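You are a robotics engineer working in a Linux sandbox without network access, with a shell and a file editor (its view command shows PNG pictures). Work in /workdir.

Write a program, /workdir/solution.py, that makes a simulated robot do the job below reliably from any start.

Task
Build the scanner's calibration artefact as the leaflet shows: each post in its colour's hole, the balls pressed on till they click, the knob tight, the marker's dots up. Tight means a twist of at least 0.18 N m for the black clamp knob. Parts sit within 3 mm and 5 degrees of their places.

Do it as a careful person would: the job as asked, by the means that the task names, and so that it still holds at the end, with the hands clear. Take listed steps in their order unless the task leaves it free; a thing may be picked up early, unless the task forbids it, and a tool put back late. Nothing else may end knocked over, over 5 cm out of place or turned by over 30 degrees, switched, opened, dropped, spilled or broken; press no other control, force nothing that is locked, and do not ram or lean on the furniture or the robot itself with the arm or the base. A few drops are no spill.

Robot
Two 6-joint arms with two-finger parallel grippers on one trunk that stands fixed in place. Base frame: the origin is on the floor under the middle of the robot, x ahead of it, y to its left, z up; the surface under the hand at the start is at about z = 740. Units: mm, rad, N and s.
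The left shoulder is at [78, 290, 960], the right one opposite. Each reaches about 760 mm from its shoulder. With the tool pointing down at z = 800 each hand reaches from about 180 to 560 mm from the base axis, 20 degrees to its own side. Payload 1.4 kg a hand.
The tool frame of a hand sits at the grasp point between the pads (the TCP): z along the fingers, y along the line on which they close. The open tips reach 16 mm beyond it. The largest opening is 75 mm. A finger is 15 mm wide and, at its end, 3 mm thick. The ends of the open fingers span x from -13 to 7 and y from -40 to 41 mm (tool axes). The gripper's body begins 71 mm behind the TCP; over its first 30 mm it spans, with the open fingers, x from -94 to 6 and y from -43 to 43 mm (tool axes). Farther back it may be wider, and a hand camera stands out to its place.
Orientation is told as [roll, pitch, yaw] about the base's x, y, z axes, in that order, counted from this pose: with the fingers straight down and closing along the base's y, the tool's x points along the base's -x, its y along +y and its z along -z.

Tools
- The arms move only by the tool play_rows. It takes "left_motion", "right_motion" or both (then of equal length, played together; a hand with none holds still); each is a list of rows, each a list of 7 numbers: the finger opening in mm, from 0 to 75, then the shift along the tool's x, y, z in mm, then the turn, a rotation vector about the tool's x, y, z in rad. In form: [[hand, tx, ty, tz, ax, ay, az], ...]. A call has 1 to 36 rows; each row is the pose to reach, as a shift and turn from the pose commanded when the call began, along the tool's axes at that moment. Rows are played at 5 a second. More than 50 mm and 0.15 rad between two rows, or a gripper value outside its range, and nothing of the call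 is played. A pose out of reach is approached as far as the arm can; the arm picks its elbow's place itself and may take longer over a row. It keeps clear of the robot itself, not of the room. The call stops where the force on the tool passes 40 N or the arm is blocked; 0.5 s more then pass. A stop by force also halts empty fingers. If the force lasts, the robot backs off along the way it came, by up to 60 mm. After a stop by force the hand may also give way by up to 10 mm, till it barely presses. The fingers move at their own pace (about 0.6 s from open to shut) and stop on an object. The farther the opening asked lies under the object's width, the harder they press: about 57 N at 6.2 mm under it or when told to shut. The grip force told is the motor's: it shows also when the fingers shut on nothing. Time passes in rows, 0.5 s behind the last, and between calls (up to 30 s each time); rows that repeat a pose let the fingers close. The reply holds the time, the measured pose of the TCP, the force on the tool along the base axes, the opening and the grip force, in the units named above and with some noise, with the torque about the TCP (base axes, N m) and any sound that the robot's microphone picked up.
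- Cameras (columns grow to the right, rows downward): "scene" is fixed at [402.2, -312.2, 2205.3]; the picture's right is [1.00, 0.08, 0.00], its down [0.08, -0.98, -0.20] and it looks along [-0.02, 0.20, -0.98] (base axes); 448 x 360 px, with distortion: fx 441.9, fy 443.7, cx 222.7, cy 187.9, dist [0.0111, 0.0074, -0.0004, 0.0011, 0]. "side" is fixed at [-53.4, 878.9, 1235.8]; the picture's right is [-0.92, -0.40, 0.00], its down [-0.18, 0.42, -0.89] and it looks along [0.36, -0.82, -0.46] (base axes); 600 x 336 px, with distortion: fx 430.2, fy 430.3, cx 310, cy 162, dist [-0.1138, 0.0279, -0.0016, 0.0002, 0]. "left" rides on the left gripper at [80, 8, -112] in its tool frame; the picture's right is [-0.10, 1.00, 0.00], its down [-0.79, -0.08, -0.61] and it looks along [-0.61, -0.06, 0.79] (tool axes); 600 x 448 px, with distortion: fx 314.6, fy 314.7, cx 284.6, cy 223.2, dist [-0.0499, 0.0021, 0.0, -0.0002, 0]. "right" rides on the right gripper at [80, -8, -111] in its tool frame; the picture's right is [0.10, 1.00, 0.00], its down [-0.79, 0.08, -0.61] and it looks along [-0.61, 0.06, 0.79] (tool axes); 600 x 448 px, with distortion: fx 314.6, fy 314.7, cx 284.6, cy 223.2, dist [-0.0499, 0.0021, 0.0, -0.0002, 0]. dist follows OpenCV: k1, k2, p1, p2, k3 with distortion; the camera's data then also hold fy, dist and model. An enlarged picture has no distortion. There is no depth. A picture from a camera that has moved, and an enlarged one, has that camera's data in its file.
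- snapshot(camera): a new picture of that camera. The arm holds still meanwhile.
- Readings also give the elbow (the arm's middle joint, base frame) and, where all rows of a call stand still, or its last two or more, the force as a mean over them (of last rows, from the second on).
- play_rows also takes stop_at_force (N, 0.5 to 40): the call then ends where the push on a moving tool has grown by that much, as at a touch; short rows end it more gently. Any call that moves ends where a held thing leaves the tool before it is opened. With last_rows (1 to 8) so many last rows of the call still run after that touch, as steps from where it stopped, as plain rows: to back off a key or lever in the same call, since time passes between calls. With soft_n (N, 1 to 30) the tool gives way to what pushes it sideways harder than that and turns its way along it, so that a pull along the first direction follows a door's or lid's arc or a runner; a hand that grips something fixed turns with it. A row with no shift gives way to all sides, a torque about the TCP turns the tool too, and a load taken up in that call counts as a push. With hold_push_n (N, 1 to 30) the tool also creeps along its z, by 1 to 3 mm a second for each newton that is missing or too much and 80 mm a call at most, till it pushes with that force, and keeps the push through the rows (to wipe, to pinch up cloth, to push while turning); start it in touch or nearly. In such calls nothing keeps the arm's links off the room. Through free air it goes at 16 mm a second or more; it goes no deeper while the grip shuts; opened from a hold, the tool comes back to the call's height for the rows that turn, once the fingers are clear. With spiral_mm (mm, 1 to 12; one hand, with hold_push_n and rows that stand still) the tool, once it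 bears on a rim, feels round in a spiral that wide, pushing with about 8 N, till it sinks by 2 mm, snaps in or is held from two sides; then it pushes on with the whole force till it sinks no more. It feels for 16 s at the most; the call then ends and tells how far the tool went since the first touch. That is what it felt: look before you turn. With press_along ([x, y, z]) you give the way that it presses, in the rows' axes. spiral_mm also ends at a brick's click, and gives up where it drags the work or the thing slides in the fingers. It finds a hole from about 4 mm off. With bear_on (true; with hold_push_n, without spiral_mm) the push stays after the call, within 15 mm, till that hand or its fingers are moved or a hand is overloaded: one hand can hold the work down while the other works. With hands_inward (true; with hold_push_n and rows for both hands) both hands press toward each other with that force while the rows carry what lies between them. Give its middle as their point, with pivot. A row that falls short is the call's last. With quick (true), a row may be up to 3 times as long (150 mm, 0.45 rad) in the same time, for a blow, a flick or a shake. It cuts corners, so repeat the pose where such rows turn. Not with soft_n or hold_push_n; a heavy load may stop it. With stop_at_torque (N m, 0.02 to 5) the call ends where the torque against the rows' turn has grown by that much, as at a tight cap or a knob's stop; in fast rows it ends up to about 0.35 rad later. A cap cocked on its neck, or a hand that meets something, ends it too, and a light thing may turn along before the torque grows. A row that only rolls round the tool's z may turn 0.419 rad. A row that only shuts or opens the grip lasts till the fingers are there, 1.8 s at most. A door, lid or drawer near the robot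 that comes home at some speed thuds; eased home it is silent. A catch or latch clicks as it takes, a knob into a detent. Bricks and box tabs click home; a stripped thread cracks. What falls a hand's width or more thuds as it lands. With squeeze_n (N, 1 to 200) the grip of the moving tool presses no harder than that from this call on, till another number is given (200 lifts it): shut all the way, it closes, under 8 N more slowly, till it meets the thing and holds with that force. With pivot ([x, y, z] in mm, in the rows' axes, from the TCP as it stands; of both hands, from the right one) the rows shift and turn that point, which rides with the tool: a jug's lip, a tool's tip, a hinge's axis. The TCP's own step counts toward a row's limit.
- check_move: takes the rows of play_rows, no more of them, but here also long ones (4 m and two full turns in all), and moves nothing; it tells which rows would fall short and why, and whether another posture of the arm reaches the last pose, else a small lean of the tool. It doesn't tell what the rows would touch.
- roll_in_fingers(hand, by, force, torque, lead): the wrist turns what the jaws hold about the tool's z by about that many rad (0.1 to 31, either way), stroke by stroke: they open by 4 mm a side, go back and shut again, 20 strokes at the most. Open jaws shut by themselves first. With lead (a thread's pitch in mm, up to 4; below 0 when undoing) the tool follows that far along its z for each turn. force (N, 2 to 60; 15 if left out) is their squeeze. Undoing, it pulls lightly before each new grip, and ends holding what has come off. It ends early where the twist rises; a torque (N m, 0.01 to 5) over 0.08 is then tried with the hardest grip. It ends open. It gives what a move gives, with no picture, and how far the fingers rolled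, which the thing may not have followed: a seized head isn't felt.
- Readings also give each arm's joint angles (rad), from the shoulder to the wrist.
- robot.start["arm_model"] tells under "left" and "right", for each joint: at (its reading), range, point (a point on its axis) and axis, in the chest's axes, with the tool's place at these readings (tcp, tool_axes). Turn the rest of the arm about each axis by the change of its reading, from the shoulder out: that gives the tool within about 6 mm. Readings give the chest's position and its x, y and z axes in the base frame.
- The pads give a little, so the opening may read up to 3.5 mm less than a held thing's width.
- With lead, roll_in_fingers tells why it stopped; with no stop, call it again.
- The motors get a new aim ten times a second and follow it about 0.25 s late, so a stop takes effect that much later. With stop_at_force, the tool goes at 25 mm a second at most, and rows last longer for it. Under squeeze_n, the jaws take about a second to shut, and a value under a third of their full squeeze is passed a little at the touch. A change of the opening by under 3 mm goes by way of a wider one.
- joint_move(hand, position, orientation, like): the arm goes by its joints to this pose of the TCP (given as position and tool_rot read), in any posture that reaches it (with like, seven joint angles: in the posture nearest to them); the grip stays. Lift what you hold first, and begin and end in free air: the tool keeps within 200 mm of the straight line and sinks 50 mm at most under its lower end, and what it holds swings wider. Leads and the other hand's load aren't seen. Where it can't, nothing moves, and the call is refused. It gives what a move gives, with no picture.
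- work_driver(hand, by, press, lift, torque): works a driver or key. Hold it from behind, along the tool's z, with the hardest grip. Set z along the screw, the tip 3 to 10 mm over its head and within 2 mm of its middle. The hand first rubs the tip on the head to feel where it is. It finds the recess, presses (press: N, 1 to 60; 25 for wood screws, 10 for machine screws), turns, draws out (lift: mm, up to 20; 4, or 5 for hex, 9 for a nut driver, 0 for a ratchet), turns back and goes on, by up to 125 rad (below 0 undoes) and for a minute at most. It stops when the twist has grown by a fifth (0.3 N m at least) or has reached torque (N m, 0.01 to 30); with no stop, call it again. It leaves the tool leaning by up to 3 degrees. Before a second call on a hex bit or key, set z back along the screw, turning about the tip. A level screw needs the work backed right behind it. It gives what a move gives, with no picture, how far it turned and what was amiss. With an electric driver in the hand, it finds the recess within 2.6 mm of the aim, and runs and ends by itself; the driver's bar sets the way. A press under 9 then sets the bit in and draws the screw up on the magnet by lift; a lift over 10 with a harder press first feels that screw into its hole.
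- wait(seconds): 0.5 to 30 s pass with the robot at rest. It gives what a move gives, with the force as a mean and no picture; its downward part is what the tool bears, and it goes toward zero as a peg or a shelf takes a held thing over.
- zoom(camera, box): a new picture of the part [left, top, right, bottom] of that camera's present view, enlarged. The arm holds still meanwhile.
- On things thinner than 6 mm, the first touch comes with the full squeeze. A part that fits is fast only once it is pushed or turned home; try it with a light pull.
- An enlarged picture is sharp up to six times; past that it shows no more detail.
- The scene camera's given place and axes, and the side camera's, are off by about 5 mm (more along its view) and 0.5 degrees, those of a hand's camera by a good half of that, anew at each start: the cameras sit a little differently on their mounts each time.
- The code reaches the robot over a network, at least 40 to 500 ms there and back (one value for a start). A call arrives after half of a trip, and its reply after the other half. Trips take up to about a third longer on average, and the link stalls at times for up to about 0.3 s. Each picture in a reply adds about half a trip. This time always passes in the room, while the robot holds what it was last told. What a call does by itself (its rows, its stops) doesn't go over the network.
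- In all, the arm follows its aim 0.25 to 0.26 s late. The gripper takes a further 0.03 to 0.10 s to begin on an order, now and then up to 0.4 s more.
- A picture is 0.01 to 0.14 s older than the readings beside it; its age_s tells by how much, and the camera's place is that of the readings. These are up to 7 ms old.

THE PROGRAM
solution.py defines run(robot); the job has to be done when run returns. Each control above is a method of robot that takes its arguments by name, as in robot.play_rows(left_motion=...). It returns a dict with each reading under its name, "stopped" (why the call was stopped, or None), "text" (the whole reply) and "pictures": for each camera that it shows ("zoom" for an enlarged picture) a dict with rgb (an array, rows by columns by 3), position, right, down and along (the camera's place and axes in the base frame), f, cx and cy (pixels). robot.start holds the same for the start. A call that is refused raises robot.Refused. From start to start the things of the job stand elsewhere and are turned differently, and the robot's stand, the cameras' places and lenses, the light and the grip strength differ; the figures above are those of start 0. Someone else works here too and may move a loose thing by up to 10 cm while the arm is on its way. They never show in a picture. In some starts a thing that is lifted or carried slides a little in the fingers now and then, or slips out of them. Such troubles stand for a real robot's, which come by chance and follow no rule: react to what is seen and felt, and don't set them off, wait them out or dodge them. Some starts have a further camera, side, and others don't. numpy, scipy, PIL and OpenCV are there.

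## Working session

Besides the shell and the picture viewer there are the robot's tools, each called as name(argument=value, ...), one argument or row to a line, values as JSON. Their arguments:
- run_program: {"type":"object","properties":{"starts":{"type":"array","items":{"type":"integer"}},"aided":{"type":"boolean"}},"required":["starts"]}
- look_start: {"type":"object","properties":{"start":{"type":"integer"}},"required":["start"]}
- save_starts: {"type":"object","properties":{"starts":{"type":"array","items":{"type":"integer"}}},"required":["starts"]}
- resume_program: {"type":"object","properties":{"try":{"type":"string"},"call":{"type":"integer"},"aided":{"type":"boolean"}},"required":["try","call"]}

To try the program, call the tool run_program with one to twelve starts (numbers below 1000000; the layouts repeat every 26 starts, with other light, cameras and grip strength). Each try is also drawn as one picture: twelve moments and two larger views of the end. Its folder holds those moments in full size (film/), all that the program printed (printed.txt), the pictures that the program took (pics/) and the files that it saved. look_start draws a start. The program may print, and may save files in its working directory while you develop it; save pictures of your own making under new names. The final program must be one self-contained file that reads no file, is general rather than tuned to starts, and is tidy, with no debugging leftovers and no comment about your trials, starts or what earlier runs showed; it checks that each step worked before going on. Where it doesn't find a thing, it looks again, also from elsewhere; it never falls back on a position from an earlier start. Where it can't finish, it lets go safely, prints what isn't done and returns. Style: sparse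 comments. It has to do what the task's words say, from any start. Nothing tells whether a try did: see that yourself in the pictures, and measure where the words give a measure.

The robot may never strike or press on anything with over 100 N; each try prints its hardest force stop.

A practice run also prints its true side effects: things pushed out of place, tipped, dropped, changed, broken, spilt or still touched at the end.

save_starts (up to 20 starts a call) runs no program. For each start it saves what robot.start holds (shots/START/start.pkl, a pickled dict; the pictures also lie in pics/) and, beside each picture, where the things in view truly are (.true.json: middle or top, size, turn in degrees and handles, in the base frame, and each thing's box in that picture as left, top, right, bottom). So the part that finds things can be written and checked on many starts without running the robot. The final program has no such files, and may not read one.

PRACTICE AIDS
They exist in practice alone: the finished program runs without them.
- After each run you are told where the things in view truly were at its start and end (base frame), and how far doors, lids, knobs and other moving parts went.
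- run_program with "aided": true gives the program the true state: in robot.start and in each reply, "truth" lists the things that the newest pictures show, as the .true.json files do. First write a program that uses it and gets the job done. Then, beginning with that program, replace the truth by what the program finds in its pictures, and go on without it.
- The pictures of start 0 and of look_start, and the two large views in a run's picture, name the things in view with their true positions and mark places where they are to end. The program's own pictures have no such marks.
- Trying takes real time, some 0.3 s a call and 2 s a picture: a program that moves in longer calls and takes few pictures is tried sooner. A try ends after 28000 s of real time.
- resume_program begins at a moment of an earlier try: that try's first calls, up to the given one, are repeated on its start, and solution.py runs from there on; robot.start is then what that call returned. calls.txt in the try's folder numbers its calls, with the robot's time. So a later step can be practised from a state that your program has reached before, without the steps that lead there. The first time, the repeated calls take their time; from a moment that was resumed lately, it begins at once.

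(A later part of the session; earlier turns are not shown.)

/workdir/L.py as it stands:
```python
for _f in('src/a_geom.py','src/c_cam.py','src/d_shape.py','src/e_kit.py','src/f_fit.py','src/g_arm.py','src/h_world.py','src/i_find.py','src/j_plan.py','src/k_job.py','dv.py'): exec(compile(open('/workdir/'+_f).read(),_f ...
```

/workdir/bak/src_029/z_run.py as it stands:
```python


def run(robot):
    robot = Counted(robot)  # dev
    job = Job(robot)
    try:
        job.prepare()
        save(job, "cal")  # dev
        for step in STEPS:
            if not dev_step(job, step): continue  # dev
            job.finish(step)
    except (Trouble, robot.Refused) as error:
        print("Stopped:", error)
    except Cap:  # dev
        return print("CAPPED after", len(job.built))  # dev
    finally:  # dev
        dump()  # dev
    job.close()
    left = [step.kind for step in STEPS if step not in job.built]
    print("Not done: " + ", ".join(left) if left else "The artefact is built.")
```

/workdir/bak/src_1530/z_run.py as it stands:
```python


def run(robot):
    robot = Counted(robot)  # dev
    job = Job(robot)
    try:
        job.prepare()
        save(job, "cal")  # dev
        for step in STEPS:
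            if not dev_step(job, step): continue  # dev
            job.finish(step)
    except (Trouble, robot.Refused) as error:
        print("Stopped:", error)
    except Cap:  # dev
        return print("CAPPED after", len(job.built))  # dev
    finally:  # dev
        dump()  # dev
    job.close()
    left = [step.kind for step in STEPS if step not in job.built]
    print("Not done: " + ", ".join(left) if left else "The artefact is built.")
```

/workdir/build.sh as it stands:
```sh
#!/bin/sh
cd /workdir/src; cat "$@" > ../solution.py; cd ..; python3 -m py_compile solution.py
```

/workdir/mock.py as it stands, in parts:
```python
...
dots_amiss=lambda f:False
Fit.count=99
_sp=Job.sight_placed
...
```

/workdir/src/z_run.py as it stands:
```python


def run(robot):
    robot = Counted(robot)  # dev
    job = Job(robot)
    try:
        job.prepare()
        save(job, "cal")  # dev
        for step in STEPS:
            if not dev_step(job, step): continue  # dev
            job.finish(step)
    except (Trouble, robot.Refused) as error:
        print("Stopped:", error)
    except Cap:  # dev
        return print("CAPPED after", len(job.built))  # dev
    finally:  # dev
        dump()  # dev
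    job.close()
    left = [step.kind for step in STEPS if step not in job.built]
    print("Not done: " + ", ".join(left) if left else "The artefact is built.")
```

```bash
cd /workdir; nproc; sed -i 's/^Fit.count=99/Fit.count=99; Fit.weight=50/' mock.py; ./build.sh $(cat lib.txt) z_run.py; (time python3 mock.py 0) > o1.txt 2>&1 & (time python3 t44.py 1 2 6 19 10 14 18) > o2.txt 2>&1 ; wait; tail -8 o1.txt; tail -40 o2.txt
```

```text
2
0:54 1:49 2:33 3:99 4:31 5:34 6:32 7:34 8:32 9:29 10:36 11:31 12:35 13:35 14:36 The artefact is built.
633 calls 1042.0 s 94 cpu

real	1m34.221s
user	1m29.633s
sys	0m2.740s
2 58s 0:gre l3/17w75 1:ora l11/-2~0u>l1/18w74 2:gre l2/18w64 3:kno l3/18w56 4:mar r4/30w74 5:red l1/18w46 6:red l2/18w46 7:yel l1/12w46 8:yel l1/12w46 9:blu l1/18w46 10:bal r1/18w62 11:bal r1/18w62 12:bal r1/30w62 13:bal r1/24w62 14:bal r10/42w56~-24u>r1/18w62
Traceback (most recent call last):
  File "/workdir/t44.py", line 37, in <module>
    for n in [int(a) for a in sys.argv[2:]] or SV: dry(n,int(sys.argv[1]))
                                                   ~~~^^^^^^^^^^^^^^^^^^^^
  File "/workdir/t44.py", line 19, in dry
    rng=np.random.default_rng(seed*100+n); job=layout(n,rng); out=[]; t0=time.time()
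                                               ~~~~~~^^^^^^^
  File "/workdir/t44.py", line 7, in layout
    F=found(n); job=Job.__new__(Job); job.fixed,job.base,job.loose,job.built,job.held=F[:3],F[3],F[4:],[],None
  File "dv.py", line 81, in found
    def found(n): return [Thing(k,T) for k,T in pickle.load(open(f'sv/found{n}.pkl','rb'))]
                                                            ~~~~^^^^^^^^^^^^^^^^^^^^^^^^^
FileNotFoundError: [Errno 2] No such file or directory: 'sv/found6.pkl'

real	0m58.417s
user	0m54.092s
sys	0m2.940s
```

```bash
cd /workdir; cat src/j_plan.py src/x_dev.py
```

```text
# Room for the hands, and the choice of grips.

CELL, CORNER = 2.0, np.array([-300.0, -1000.0])
SWELL = (3, 6, 12, 24)
WALL, SHELF = 650.0, np.array([165.0, 428.0, 859.0])
LEANS = {"ball": 0.42, "knob": 0.0}
SIGHT_LINE = np.linspace([75, 0, -103], [25, 0, -28], 8)


class Relief:
    """The heights of everything in the room, as maps swollen sideways by several margins."""

    def __init__(self, things):
        xy = CORNER + CELL * np.dstack(np.meshgrid(np.arange(650), np.arange(1000), indexing="ij"))
        x, y = xy[..., 0], np.abs(xy[..., 1])
        z = np.select([np.hypot(x - 60, y - 300) < 50, (x < 150) & (y < 415)], [1000, 845], TABLE_Z).astype(np.float32)
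        for thing in things:
            P = apply(thing.T, thing.shape.skin)
            (a, b), (c, d) = self.cell(P.min(0) - 4), self.cell(P.max(0) + 4)
            part = xy[a:c, b:d].reshape(-1, 2)
            if len(part):
                z[a:c, b:d] = np.maximum(z[a:c, b:d], ground([thing], np.c_[part, part[:, 0]]).reshape(c - a, d - b))
        self.maps = [cv2.dilate(z, cv2.getStructuringElement(cv2.MORPH_ELLIPSE, (r + 1 - r % 2,) * 2)) for r in SWELL]

    @staticmethod
    def cell(P):
        return np.clip((P[..., :2] - CORNER) / CELL + 0.5, 0, [649, 999]).astype(int)

    def clearance(self, P, level):
        """How far points lie above whatever is near them."""
        cells = self.cell(P)
        return P[..., 2] - self.maps[level][cells[..., 0], cells[..., 1]]


@functools.lru_cache(None)
def hand_points(width, shut=None):
    """Points on the fingers, also as shut, the body, the camera and the wrist, and the room that each needs below it."""
    tips = hand_shape(shut or width).skin
    palm = [(x, y, -66) for x in np.linspace(-94, 6, 7) for y in np.linspace(-45, 45, 7)]
    stalk = [(x, y, -110) for x in (15, 30, 45, 60) for y in (-10, 10)]
    lumps = [Globe(r, at).skin() for r, at in ((23, (84, 0, -118)), (48, WRIST_IN_TOOL), (50, (-44, 0, -240)))]
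    P = np.unique(np.vstack([hand_shape(width).skin, tips[tips[:, 2] > 0], palm, stalk, *lumps]).round(1), axis=0)
    return P, 1.2 + 0.045 * (16 - P[:, 2])


def body_room(hand, q, width):
    """For a stack of readings: how far the hand stays from where the robot keeps clear of its shelf and its arm."""
    joints, _, T = arm_frames(hand, q)
    points = hand_points(width)[0]
    P = apply(T, points[points[:, 2] > -142])
    x, y, z = P[..., 0], np.abs(P[..., 1]), P[..., 2]
    shelf = np.maximum(np.maximum(x - SHELF[0], y - SHELF[1]), z - SHELF[2])
    column = np.maximum(np.hypot(x - 60, y - 300) - 68, z - 950)
    P, along = P - joints[1][:, None], unit(joints[2] - joints[1])[:, None]
    upper = np.linalg.norm(P - (P * along).sum(-1, keepdims=True).clip(0, UPPER) * along, axis=-1) - 54
    return np.minimum(np.minimum(shelf, column), upper).min(1)


def part_width(kind):
    return float(np.ptp(SHAPES[kind].skin[:, 1]))


def opening(kind, care=1.0):
    return min(75, round(part_width(kind) + 10 + 8 * max(care, 0)))


def symmetries(kind):
    n = 24 if is_round(kind) else 4 if kind == "marker" else 2
    return pose(R=rz(2 * np.pi * np.arange(n) / n))


@functools.lru_cache(None)
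def grips(kind):
    """Tool poses in the part's axes, closing along its y unless it is a ball, and how poor a hold each one gives."""
    top = SHAPES[kind].skin[:, 2].max()
    points = {"block": [(x, z, 11, abs(x) / 15 + (z - 6) / 4) for x in (-14, 0, 14) for z in (6, 7.5, 9, 10.5)],
              "marker": [(x, z, d, abs(x) / 10 + abs(z - 11) / 8 + d / 10) for x in (-6, 0, 6) for z in (11, 14, 17) for d in (7, 11)],
              "knob": [(0, 18, d, d / 10) for d in (7, 11)],
              "ball": [(0, BALL_Z, d, d / 6) for d in (4, 8)],
              "post": [(0, z, d, d / 6 + abs(z - 0.62 * top) / 40) for z in np.arange(top - 16, 27, -7) for d in (4, 10, 12)]}
    hand = hand_points(opening(kind))[0]
    poses, costs = [], []
    for x, z, depth, cost in points[family(kind)]:
        leans = np.radians(np.arange(-48, 61, 6) if family(kind) == "block" else np.arange(-180, 180, 6))
        for lean, skew in itertools.product(leans, (0, -0.25, 0.25, -0.5, 0.5) if kind == "ball" else (0,)):
            G = pose([x, 0, z], rx(skew) @ tool_axes(0, lean)) @ pose([2, 0, -depth])
            if SHAPES[kind].distance(apply(G, hand)).min() > 4:
                poses.append(G)
                costs.append(cost + 8 * abs(skew))
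    return np.array(poses), np.array(costs)


def lean_of(T):
    return np.arctan2(-T[..., 2, 0], -T[..., 2, 2])


def stance_cost(arm, relief, T, width, lean=0.25, care=1.0, shut=None):
    """How poor each of a stack of tool poses is: little reach or room to spare, no view, or leaning otherwise than by lean.

    care scales what must be left to spare.
    """
    q, margin = arm.reach(T)
    raised, spare = arm.reach(shifted(T, 35 * UP))
    margin = np.minimum(margin, spare + 0.03)
    able = (margin > 0.05 * care) & (T[..., 2, 2] < -0.4 - 0.1 * care) & (np.abs(T[..., 2, 1]) < 0.45)
    cost = np.full(margin.shape, np.inf)
    if able.any():
        S, q, (points, room) = T[able], q[able], hand_points(width, shut)
        P = apply(S, points)
        inside = (np.abs(P[..., 1]) < WALL).all(1)
        free = [(relief.clearance(P, level) > min(care, 1) * room).all(1) & inside for level in range(3)]
        body, close = np.full(len(S), 99.0), free[0] & (S[:, 0, 3] < 380)
        if close.any():
            body[close] = np.minimum(body_room(arm.hand, q[close], width), body_room(arm.hand, raised[able][close], width) + 2)
        off, blind = np.abs(lean_of(S) - lean), (relief.clearance(apply(S, SIGHT_LINE), 0) < 0).any(1)
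        cost[able] = (np.select(free[::-1], [0, 0.7, 3], np.inf) + np.where(body > np.interp(care, (-0.6, 0, 1), (-4, -1, 7)), 4 * ramp(body, 20, 0) ** 2, np.inf) +
                      4 * ramp(margin[able], 0.2, 0.05) ** 2 + 0.3 * np.abs(q[:, 5]) + np.abs(q[:, 4] - np.pi / 2) +
                      4 * off ** 2 + 20 * S[:, 2, 1] ** 2 + 3 * blind)
        for B in arm.barred:
            cost[able] += 4 * ((np.linalg.norm(S[:, :3, 3] - B[:3, 3], axis=1) < 45) & ((S[:, :3, :3] * B[:3, :3]).sum((1, 2)) > 2.93))
    return cost


class Rest:
    """A part's pose, with the cost of holding it there for each arm, grip and equivalent pose.

    With tips, the fingers may also meet the part's sides aslant; shutting sets it straight.
    """

    def __init__(self, arms, relief, kind, T, care, lean=0.25, tips=(0,)):
        self.holds = np.tile(symmetries(kind), (len(tips), 1, 1))[None] @ grips(kind)[0][:, None]
        tips = np.repeat(tips, len(symmetries(kind)))
        self.tools = T @ self.holds @ pose(11 * UP, rx(tips)) @ pose(-11 * UP)
        self.cost = np.array([stance_cost(arm, relief, self.tools, opening(kind, care), lean, care, part_width(kind)) for arm in arms])
        self.cost += 20 * np.abs(tips)

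    def best(self, a, g):
        """The tool's pose, and how it then holds the part."""
        s = self.cost[a, g].argmin()
        return self.tools[g, s], self.holds[g, s]


def free_spots(kind, things, relief):
    """Level places among the kit where a part could rest, the handiest first."""
    corners = np.vstack([apply(t.T, t.shape.skin) for t in things if family(t.kind) in ("tray", "base")])
    sides, ring = ConvexHull(corners[:, :2]).equations, circle(ORIGIN, UP, 16, 6)[0]
    found, spots = [], []
    for x, y in itertools.product(range(230, 620, 15), range(-540, 541, 15)):
        z = -relief.clearance(np.vstack([ring, 0.5 * ring]) + [x, y, 0], 0)
        if np.ptp(z) < 0.5 and z[0] < TABLE_Z + 3 + (TRAY if is_round(kind) else PLATE) and (sides @ [x, y, 1]).max() < 10:
            found.append((abs(np.hypot(x - 60, abs(y) - 300) - 370) + 0.15 * abs(y), np.array([x, y, z[0]])))
    for _, spot in sorted(found, key=lambda f: f[0]):
        if all(norm(spot - other) > 40 for other in spots):
            spots.append(spot)
    return spots


def rest_poses(kind, R, spots, relief):
    """Poses in which a part, turned by R, stands on one of the spots and clear of other things."""
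    upright = abs(R[2, 2]) > 0.99
    yaws = [0] if upright and is_round(kind) else np.arange(0, 180, 30) if upright else np.arange(0, 360, 45)
    turned = [resting(kind, rz(np.radians(yaw)) @ R, (0, 0), []) for yaw in yaws]
    poses = []
    for spot, T in itertools.product(spots, turned):
        T = shifted(T, spot - TABLE_Z * UP)
        P = apply(T, SHAPES[kind].skin) * [1, 1, 0] + spot[2] * UP
        if relief.clearance(P, 2).min() > -0.5 and relief.clearance(P, 0).max() < 0.5:
            poses.append(T)
    return poses[:120]


Move = collections.namedtuple("Move", "cost part arm grip width target", defaults=[None] * 5)


def plan(arms, relief, part, goal, spots, enough, care, direct=True, later=None):
    """The first move of the cheapest way to the goal; a move with a target only rests the part there.

    Rests on the spots are tried till a way costs little enough; later is the relief once the part rests.
    """
    kind, holds, later = part.kind, grips(part.kind)[1], later or relief
    here = Rest(arms, relief, kind, part.T, care, tips=(0,) if is_round(kind) else (0, -0.06, 0.06, -0.12, 0.12))
    if not np.isfinite(here.cost).any():
        return Move(np.inf)
    rests = [Rest(arms, relief, kind, goal, care, LEANS.get(kind, 0.25))]
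    rests[0].cost = 1.5 * rests[0].cost + 8 * ramp(np.abs(lean_of(rests[0].tools)), 0.6, 1.0)
    for R in [None] + RESTS[family(kind)][:2] * bool(spots):
        if R is not None:
            rests += [Rest(arms, later, kind, T, care) for T in rest_poses(kind, R, spots, later)]
        best = np.array([rest.cost.min(-1) for rest in rests])
        left = np.r_[0, np.full(len(rests) - 1, np.inf)]
        for _ in range(3):
            left[1:] = (best[1:] + (best + left[:, None, None]).min(0) + holds).min((1, 2)) + 4
        left[0] = 10 * (kind == "ball" and part.T[2, 2] < 0.9) if direct else np.inf
        total = best + left[:, None, None] + here.cost.min(-1) + holds
        if total.min() < enough * (1 if R is None else 2.5):
            break
    n, a, g = np.unravel_index(total.argmin(), total.shape)
    if not np.isfinite(total[n, a, g]):
        return Move(np.inf)
    tool, hold = here.best(a, g)
    target = rests[n].best(a, g)[0] @ inv(hold) if n else None
    widths = range(opening(kind, care), min(76, opening(kind) + 14), 3)
    costs = np.array([stance_cost(arms[a], relief, tool[None], width, care=care)[0] for width in widths])
    width = widths[np.cumprod(costs <= costs[0] + 0.5).sum() - 1]
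    return Move(total[n, a, g], part, arms[a], inv(part.T) @ tool, width, target)

import pickle, time, sys
np.set_printoptions(precision=2, suppress=True, linewidth=220)
LOG = []
DEV = {}
def note(*a):
    r = DEV.get('robot')
    print(f"[{r.n if r else 0}]", *[f"{v:.2f}" if isinstance(v, float) else v for v in a], file=DEV.setdefault('out', None) or DEV.__setitem__('out', open('notes.txt', 'w')) or DEV['out'], flush=True)
def keep(tag, **k):
    LOG.append(dict(tag=tag, **k))
class Pk(pickle.Pickler):
    def persistent_id(self, o):
        if isinstance(o, Counted): return ('robot', 0)
        if isinstance(o, type) and globals().get(o.__name__) is o: return ('class', o.__name__)
        if isinstance(o, Step): return ('step', STEPS.index(o))
        if isinstance(o, Shape):
            for k, s in SHAPES.items():
                if s is o: return ('shape', k)
class Up(pickle.Unpickler):
    def persistent_load(self, p):
        return {'robot': lambda k: DEV.get('robot'), 'class': lambda k: globals()[k], 'shape': lambda k: SHAPES[k], 'step': lambda k: STEPS[k]}[p[0]](p[1])
def dump():
    pickle.dump(LOG, open('log.pkl', 'wb'))
def save(job, name, **more):
    job.more = more; job.call = DEV['robot'].n
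    with open(name + '.pkl', 'wb') as f: Pk(f).dump(job)
    note('SAVED', name)
def load_job(f):
    job = Up(open('/workdir/runs/' + f + '.pkl', 'rb')).load()
    if 'robot' in DEV: DEV['robot'].n = job.call
    for arm, eye in job.eyes.items():
        if not hasattr(eye, 'told'):
            st = pickle.load(open('/workdir/shots/%s/start.pkl' % f.split('/')[0].split('start')[1], 'rb'))
            eye.told = inv(eye.lens.T) @ read_pose(st, arm.hand)
    return job
def extra(r):
    return ' | '.join(l for l in r['text'].split('\n') if not l.startswith(('stops so far', 'left_', 'right_', 'chest', 'time_s', 'left joints', 'right joints')))
CAP = dict(calls=1500, minutes=48, step=260)
class Cap(Exception): pass
class StepCap(Exception): pass
FAILED = []
def dev_step(job, step):
    import traceback
    r, i = DEV['robot'], STEPS.index(step)
    if step in job.built or (i < 4 and any(k < i for k in FAILED)) or (i >= 10 and i - 5 in FAILED): return False
    r.budget, n0 = r.n + CAP['step'] + 100 * (i == 3), r.n
    note('STEP', i, step.kind, round((time.time() - r.t0) / 60, 1), 'min')
    try:
        job.finish(step)
        save(job, f'done{i}')
        print(i, end=f':{r.n - n0} ')
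    except Cap: raise
    except Exception as e:
        FAILED.append(i)
        note('FAILED', i, repr(e))
        print(f'{i}:FAILED({type(e).__name__})', end=' ')
        if not isinstance(e, (Trouble, StepCap)):
            note(traceback.format_exc()); print(traceback.format_exc()[-400:])
        r.budget, job.placed = r.n + 90, None
        try: job.close()
        except Cap: raise
        except Exception as e: note('close failed', repr(e)); job.held = None
    r.budget = 1e9
    return False
class Counted:
    def __init__(self, robot):
        self.t0 = time.time(); self.budget = 1e9; self._r = robot; self.n = 0; self.start = robot.start; self.Refused = robot.Refused; DEV['robot'] = self; self.truth = robot.start.get('truth')
    def __getattr__(self, k):
        f = getattr(self._r, k)
        def g(**kw):
            if self.n >= CAP['calls'] or time.time() - self.t0 > 60 * CAP['minutes']: raise Cap()
            if self.n >= self.budget:
                self.budget = self.n + 90
                raise StepCap()
            self.n += 1
            r = f(**kw)
            if k in ('play_rows', 'joint_move'):
                for h in HANDS:
                    if h + '_motion' in kw or kw.get('hand') == h:
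                        d = np.delete(r[h + '_joint angles'], 2) - joints_at(h, read_pose(r, h), np.delete(r[h + '_joint angles'], 2))
                        keep('q', call=self.n, hand=h, q=np.array(r[h + '_joint angles']), force=r[h + '_force'], width=r[h + '_grip_width'], t=r['time_s'], d=d, torque=r[h + '_torque'], rows=kw.get(h + '_motion', [])[-1:])
                        if np.abs(d).max() > 0.02: note('QDIFF', np.degrees(d))
            if r.get('truth'): self.truth = r['truth']
            for p in r.get('pictures', {}).values(): p['call'] = self.n
            if k not in ('snapshot', 'zoom', 'check_move') and extra(r).strip(): note('   reply', k, extra(r)[:260])
            return r
        return g
_pi = Picture.__init__
def _pinit(self, data, cast):
    _pi(self, data, cast); self.call = data.get('call')
Picture.__init__ = _pinit
_fi = Fit.__init__
def _finit(self, pictures, shape, guess, sigma, others=(), search=0.0):
    _fi(self, pictures, shape, guess, sigma, others, search)
    if getattr(pictures[0], 'call', None):
        name = lambda s: next((k for k, v in SHAPES.items() if v is s), None) or ('hand' if len(s.solids) == 7 else 'asm')
        keep(sys._getframe(1).f_code.co_name, calls=[p.call for p in pictures], cast=pictures[0].cast, kind=name(shape), n=len(shape.solids), guess=guess, sigma=sigma, X=self.T,
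             support=self.support, others=[(name(s), T, len(s.solids), float(s.skin[:, 1][s.skin[:, 2] > 10].max() * 2 - 4.4) if name(s) == 'hand' else 0) for s, T in others], cam=pictures[0].T, middle=shape.middle)
Fit.__init__ = _finit
NAMES = {'artefact base': 'base', 'long post': 'blue post', 'medium post': 'yellow post', 'short post': 'red post', 'large step block': 'grey block',
         'medium step block': 'orange block', 'small step block': 'green block', 'dot marker block': 'marker', 'reference ball': 'ball', 'black clamp knob': 'knob'}
def tru(name):
    t = [(x['centre'], x.get('yaw'), x.get('tilt')) for x in DEV['robot'].truth or [] if NAMES.get(x['name']) == name]
    return t
def dev_rel(job, step, goal, what):
    arm = job.holder; T = arm.T @ job.H; m = SHAPES[step.kind].middle
    keep('rel', what=what, step=STEPS.index(step), call=DEV['robot'].n, T=T, goal=goal, cam=job.eyes[arm].T, tool=arm.T, truth=tru(step.kind), base=tru('base'), depth=job.depth, hand=arm.hand)
```

```bash
cd /workdir; ls sv; (time python3 t44.py 1 19 10 14 ) > o1.txt 2>&1 & (time python3 t44.py 1 18 0 9 ) > o2.txt 2>&1 ; wait; cat o1.txt o2.txt
```

```text
0.pkl
1.pkl
10.pkl
12.pkl
13.pkl
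14.pkl
15.pkl
18.pkl
19.pkl
2.pkl
3.pkl
4.pkl
5.pkl
7.pkl
8.pkl
9.pkl
found0.pkl
found1.pkl
found10.pkl
found12.pkl
found13.pkl
found14.pkl
found15.pkl
found18.pkl
found19.pkl
found2.pkl
found3.pkl
found4.pkl
found5.pkl
found7.pkl
found8.pkl
found9.pkl
19 94s 0:gre l2/10w75 2:gre r5/30w64 3:kno l2/12w56 4:mar r8/17w74~18u>l3/24w74 5:red r1/18w46 7:yel l1/18w46 8:yel l6/12w46~12u>r2/30w46 9:blu l1/30w46 10:bal r1/24w62 11:bal l2/36w62 12:bal r1/24w62 13:bal r1/30w62 14:bal r3/36w62
10 51s 0:gre l13/-10w75~-12u>r1/6w75 1:ora l5/30w74 2:gre r2/18w64 3:kno l4/30w56 4:mar r3/20w74 5:red r1/12w46 7:yel l1/18w46 8:yel l1/18w46 9:blu l1/12w46 10:bal r1/18w62 11:bal r1/18w62 12:bal r1/12w62 13:bal r6/42w62 14:bal r15/-6~-30L>r9/48w62~-18u>r1/18w62
14 44s 0:gre l7/-0w75~6u>r2/18w75 1:ora r3/18w74 2:gre r3/18w64 3:kno l9/42w56 4:mar r3/-0w74 5:red l9/48w46 6:red l13/-30w46~60u>r1/12w46 7:yel l3/36w46 8:yel l1/12w46 9:blu l2/30w46 10:bal r1/24w62 11:bal r1/18w62 12:bal [ball r15/36]r1/30 13:bal r1/24w62 14:bal r6/36w62

real	3m9.978s
user	3m2.556s
sys	0m4.837s
18 69s 1:ora l7/15w74~24u>l1/6w74 2:gre r2/6w64 3:kno l2/6w56 4:mar r3/1w74 5:red l1/18w46 6:red l22/12w46~12L>r15/-36w46~54u>r1/12w46 7:yel l1/12w46 8:yel l1/12w46 9:blu l1/12w46 10:bal r1/18w62 11:bal l1/18w62 12:bal r1/30w62 13:bal r1/24w62
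0 41s 0:gre l6/-6w75 1:ora r7/-6w74 2:gre r2/18w64 3:kno r3/-6w56 4:mar r3/-0w74 5:red l1/12w46 6:red r1/12w40 7:yel l1/12w46 8:yel l1/12w46 9:blu l1/12w46 10:bal r1/18w62 11:bal r1/18w62 12:bal l1/24w56 13:bal r2/24w62 14:bal l5/-6w62
9 48s 0:gre r19/47w75 1:ora l25/6w74~6u>r20/48w74 2:gre r23/48w64 3:kno l5/36w56 4:mar r4/30w74 5:red l1/18w46 6:red l1/12w46 7:yel l2/30w46 8:yel l1/12w46 9:blu l2/30w46 10:bal l1/30w62 11:bal l2/30w62 12:bal r7/18w62~18u>l2/36w62 13:bal r9/48w62 14:bal r10/-19w62~48u>l2/36w62

real	2m38.200s
user	2m34.240s
sys	0m2.485s
```

```bash
cd /workdir; cat L.py; cat src/f_fit.py; df -h /workdir | tail -1; ls runs | tail -30
```

```text
for _f in('src/a_geom.py','src/c_cam.py','src/d_shape.py','src/e_kit.py','src/f_fit.py','src/g_arm.py','src/h_world.py','src/i_find.py','src/j_plan.py','src/k_job.py','dv.py'): exec(compile(open('/workdir/'+_f).read(),_f,'exec'))


# Pictures: colours, and fitting a shape's edges to them.

HUES = {"red": -8.0, "orange": -53.0, "yellow": -76.0, "green": -143.0, "blue": 128.0}
TINTS = {"table": (-0.06, -0.075), "pale": (0.0, 0.0), "beige": (0.06, -0.145), "sky": (-0.135, 0.14)}


def ramp(x, low, high):
    return np.clip((x - low) / (high - low), 0, 1)


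def chroma(rgb):
    L = np.log(rgb.astype(np.float32) + 8)
    return np.stack([L[..., 0] - L[..., 1], L[..., 2] - L[..., 1]], -1)


def colour_cast(rgb):
    """A camera's colour cast, from the pale green of the table."""
    px = rgb.reshape(-1, 3)
    c = chroma(px[(px.min(1) > 70) & (px.max(1) < 245)])
    c = c[(c.sum(1) < -0.07) & (c[:, 0] < 0.06)]
    counts, a, b = np.histogram2d(*c.T, bins=60, range=[[-0.4, 0.2], [-0.45, 0.15]])
    i, j = np.unravel_index(ndimage.gaussian_filter(counts, 1.2).argmax(), counts.shape)
    return np.array([a[i], b[j]]) + 0.005 - TINTS["table"]


def colour_map(rgb, cast, gain, name):
    """How much each pixel looks like the named colour, from 0 to 1."""
    c = chroma(rgb) - cast.astype(np.float32)
    strength, level = np.hypot(c[..., 0], c[..., 1]), gain * rgb.mean(-1)
    if name == "dark":
        return ramp(level, 135, 85) * ramp(strength, 0.5, 0.3)
    if name in TINTS:
        off = np.hypot(c[..., 0] - TINTS[name][0], c[..., 1] - TINTS[name][1])
        glare = ramp(rgb.min(-1), 232, 246) * (name == "pale")
        return np.maximum(ramp(level, 55, 95) * ramp(off, 0.09, 0.035), glare)
    off = np.abs(wrap(np.degrees(np.arctan2(c[..., 1], c[..., 0])) - HUES[name], 360.0))
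    strength = strength + 0.15 * ramp(level, 105, 85) * (name == "blue")
    return ramp(strength, 0.22, 0.6) * ramp(off, 32, 14) * ramp(rgb.max(-1), 15, 35)


def sample(image, uv):
    uv = uv.astype(np.float32)
    return cv2.remap(image, uv[..., 0], uv[..., 1], cv2.INTER_LINEAR, borderMode=cv2.BORDER_REPLICATE)


class Picture(View):
    def __init__(self, data, cast):
        super().__init__(data)
        self.cast, self.gain, self.maps = cast, data.get("gain", 1.0), {}
        self.smooth = cv2.GaussianBlur(self.rgb.astype(np.float32), (0, 0), 0.8)
        self.vivid = self.smooth + 3 * cv2.GaussianBlur(self.smooth - self.smooth.mean(-1, keepdims=True), (0, 0), 0.8)

    def colour(self, name):
        if name not in self.maps:
            self.maps[name] = colour_map(self.smooth, self.cast, self.gain, name).astype(np.float32)
        return self.maps[name]

    def cue(self, name):
        """A map that rises toward the named colour; a white thing in shade is still less green than the table."""
        if name != "pale":
            return self.colour(name)
        if "warm" not in self.maps:
            warmth = np.clip(chroma(self.smooth)[..., 0] - self.cast[0], -0.1, 0.03) / 0.07
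            self.maps["warm"] = np.float32(0.5 * self.colour(name) + warmth)
        return self.maps["warm"]

    def grain(self):
        """Edge direction at each pixel, as a vector at twice its angle, at most 1 long."""
        if "grain" not in self.maps:
            gx, gy = (cv2.Sobel(self.vivid, -1, i, 1 - i) / 8 for i in (1, 0))
            v = np.dstack([(gx * gx - gy * gy).mean(-1), 2 * (gx * gy).mean(-1)])
            floor = (1.5 + 0.015 * self.smooth.mean(-1)) ** 2
            self.maps["grain"] = v / (np.linalg.norm(v, axis=-1) + floor)[..., None]
        return self.maps["grain"]


class Trace:
    """The edges of a shape at pose T (camera axes) as a picture should show them."""

    def __init__(self, picture, shape, T, others, pixels=5.0):
        self.picture = picture
        self.scale = picture.f[0] / max(norm(apply(T, shape.middle)), 60.0)
        P, along, across, sides = shape.edges(inv(T)[:3, 3], max(pixels / self.scale, shape.reach / 40))
        Q = apply(T, P)
        keep = picture.inside(picture.pixel(Q), 4) & (Q[:, 2] > 30)
        for other, S in others:
            back = inv(S)
            for s in (-1.2, 1.2):
                keep &= other.first_hit(back[:3, 3], apply(back @ T, P + s * across))[0] > 0.99
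        self.P, self.sides = P[keep], [side[keep] for side in sides]
        self.uv = picture.pixel(Q[keep])
        tangent = unit(picture.pixel(apply(T, self.P + 0.1 * along[keep])) - self.uv)
        normal = tangent[:, ::-1] * [1, -1]
        sign = ((picture.pixel(apply(T, self.P + 0.1 * across[keep])) - self.uv) * normal).sum(1)
        self.normal = normal * np.sign(sign)[:, None]
        self.outer = self.sides[0] != self.sides[1]

    def colour_terms(self):
        for name in set(self.sides[0]) | set(self.sides[1]):
            sign = (self.sides[1] == name) * 1.0 - (self.sides[0] == name)
            if name and sign.any():
                yield name, sign

    def shifts(self, reach):
        """Score of each shift of the whole trace in the picture, and those shifts."""
        stride = max(1.0, reach / 20)
        axis = np.arange(-reach, reach + 0.1, stride)
        grid = np.stack(np.meshgrid(axis, axis), -1).reshape(-1, 2)
        blur = max(stride, 0.7 * self.scale, 1.0)
        pick = slice(None, None, 1 + len(self.uv) // 160)
        uv, n = self.uv[pick, None] + grid, self.normal[pick]
        double = np.c_[n[:, 0] ** 2 - n[:, 1] ** 2, 2 * n[:, 0] * n[:, 1]]
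        score = (sample(cv2.GaussianBlur(self.picture.grain(), (0, 0), blur), uv) * double[:, None]).sum((0, 2))
        for name, sign in self.colour_terms():
            image = cv2.GaussianBlur(self.picture.cue(name), (0, 0), blur * 0.7)
            d = 1.5 * blur * n[:, None]
            score += 0.7 * sign[pick] @ (sample(image, uv + d) - sample(image, uv - d))
        return score / len(n), grid

    def peaks(self, reach, count=4):
        """Offsets and strengths of the best edges found across each point."""
        t = np.arange(-int(reach) - 4, int(reach) + 5.0)
        uv = self.uv[:, None] + t[:, None] * self.normal[:, None]
        line = sample(self.picture.vivid, uv)
        slope = np.sqrt((((line[:, 2:] - line[:, :-2]) / 2) ** 2).mean(-1))[:, 2:-2]
        hint = np.zeros(slope.shape)
        for name, sign in self.colour_terms():
            m = sample(self.picture.cue(name), uv)
            hint += np.maximum(sign[:, None] * (m[:, 6:] - m[:, :-6]), -1.0 * (name != "pale"))
        floor = 1.0 + 0.012 * line.mean(-1)[:, 3:-3]
        strength = slope / (slope + floor) * np.where(self.outer[:, None], 0.55 + 0.45 * np.clip(hint * 1.5, -1, 1), 0.7)
        a, b, c = slope[:, :-2], slope[:, 1:-1], slope[:, 2:]
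        strength = np.where((b > a) & (b >= c), strength[:, 1:-1], 0)
        offset = t[4:-4] + 0.5 * (a - c) / np.minimum(a - 2 * b + c, -1e-6)
        best = np.argsort(-strength, 1)[:, :count]
        return np.take_along_axis(offset, best, 1).clip(-reach - 1, reach + 1), np.take_along_axis(strength, best, 1)


class Fit:
    """The pose of a shape in a camera's axes, drawn from a guess to the edges in its pictures.

    sigma is the guess's doubt (shift and turn, along the shape's axes, about its middle); others hide it.
    """

    def __init__(self, pictures, shape, guess, sigma, others=(), search=0.0):
        self.pictures, self.shape, self.others = pictures, shape, others
        self.middle = pose(shape.middle)
        self.guess, self.T = guess, guess
        self.prior = np.diag(np.asarray(sigma, float) ** -2) if np.ndim(sigma) == 1 else np.linalg.inv(sigma)
        self.support, self.count, self.info = 0.0, 0, self.prior
        if search:
            self.shift(search)
        for reach in (3.0, 1.5, 0.6, 0.0):
            self.settle(reach)

    @property
    def weight(self):
        """How much of the outline is found, beyond what any picture would show by chance."""
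        return (self.support - 0.15) * self.count

    def shift(self, search):
        trace = Trace(self.pictures[0], self.shape, self.T, self.others)
        if len(trace.P) > 8:
            reach = search * trace.scale
            score, grid = trace.shifts(reach)
            d = grid[np.argmax(score - 0.03 * (grid ** 2).sum(1) / reach ** 2)]
            mid = trace.uv.mean(0)
            self.T = pose(R=swing(trace.picture.ray(mid), trace.picture.ray(mid + d))) @ self.T

    def moved(self, x):
        return self.T @ self.middle @ twist(x) @ inv(self.middle)

    def settle(self, reach):
        rows = []
        for picture in self.pictures:
            trace = Trace(picture, self.shape, self.T, self.others)
            if len(trace.P) > 3:
                slopes = [((picture.pixel(apply(self.moved(x), trace.P)) - trace.uv) * trace.normal).sum(1) / x.sum()
                          for x in np.diag([0.01] * 3 + [1e-4] * 3)]
                pixels = max(reach * trace.scale, 2.5)
                rows.append((np.array(slopes).T, *trace.peaks(pixels), np.full(len(trace.P), pixels)))
        if not rows:
            self.support, self.count = 0.0, 0
            return
        J, offset, strength, pixels = (np.concatenate(r) for r in zip(*rows))
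        away = gap(self.guess @ self.middle, self.T @ self.middle)
        x, each = np.zeros(6), np.arange(len(J))
        for share in (0.8, 0.6, 0.45, 0.35, 0.3, 0.3):
            spread = share * pixels
            weight = strength * np.exp(-0.5 * ((offset - (J @ x)[:, None]) / spread[:, None]) ** 2)
            best = weight.argmax(1)
            w = weight[each, best] ** 2 / spread ** 2 * 0.5
            self.info = J.T @ (J * w[:, None]) + self.prior
            x = np.linalg.solve(self.info, J.T @ (w * offset[each, best]) - self.prior @ away)
        self.T = self.moved(x)
        self.support, self.count = float(weight[each, best].mean()), len(J)
/dev/vda        252G  6.9G   75G   9% /
026_start3
026_start4
026_start5
026_start9
027_start1
028_start26
028_start27
028_start28
028_start29
028_start30
028_start31
028_start35
028_start36
028_start39
028_start40
028_start44
028_start45
029_start28
029_start29
029_start30
029_start31
029_start32
029_start33
029_start34
029_start35
029_start39
029_start40
029_start44
029_start45
030_start45
```

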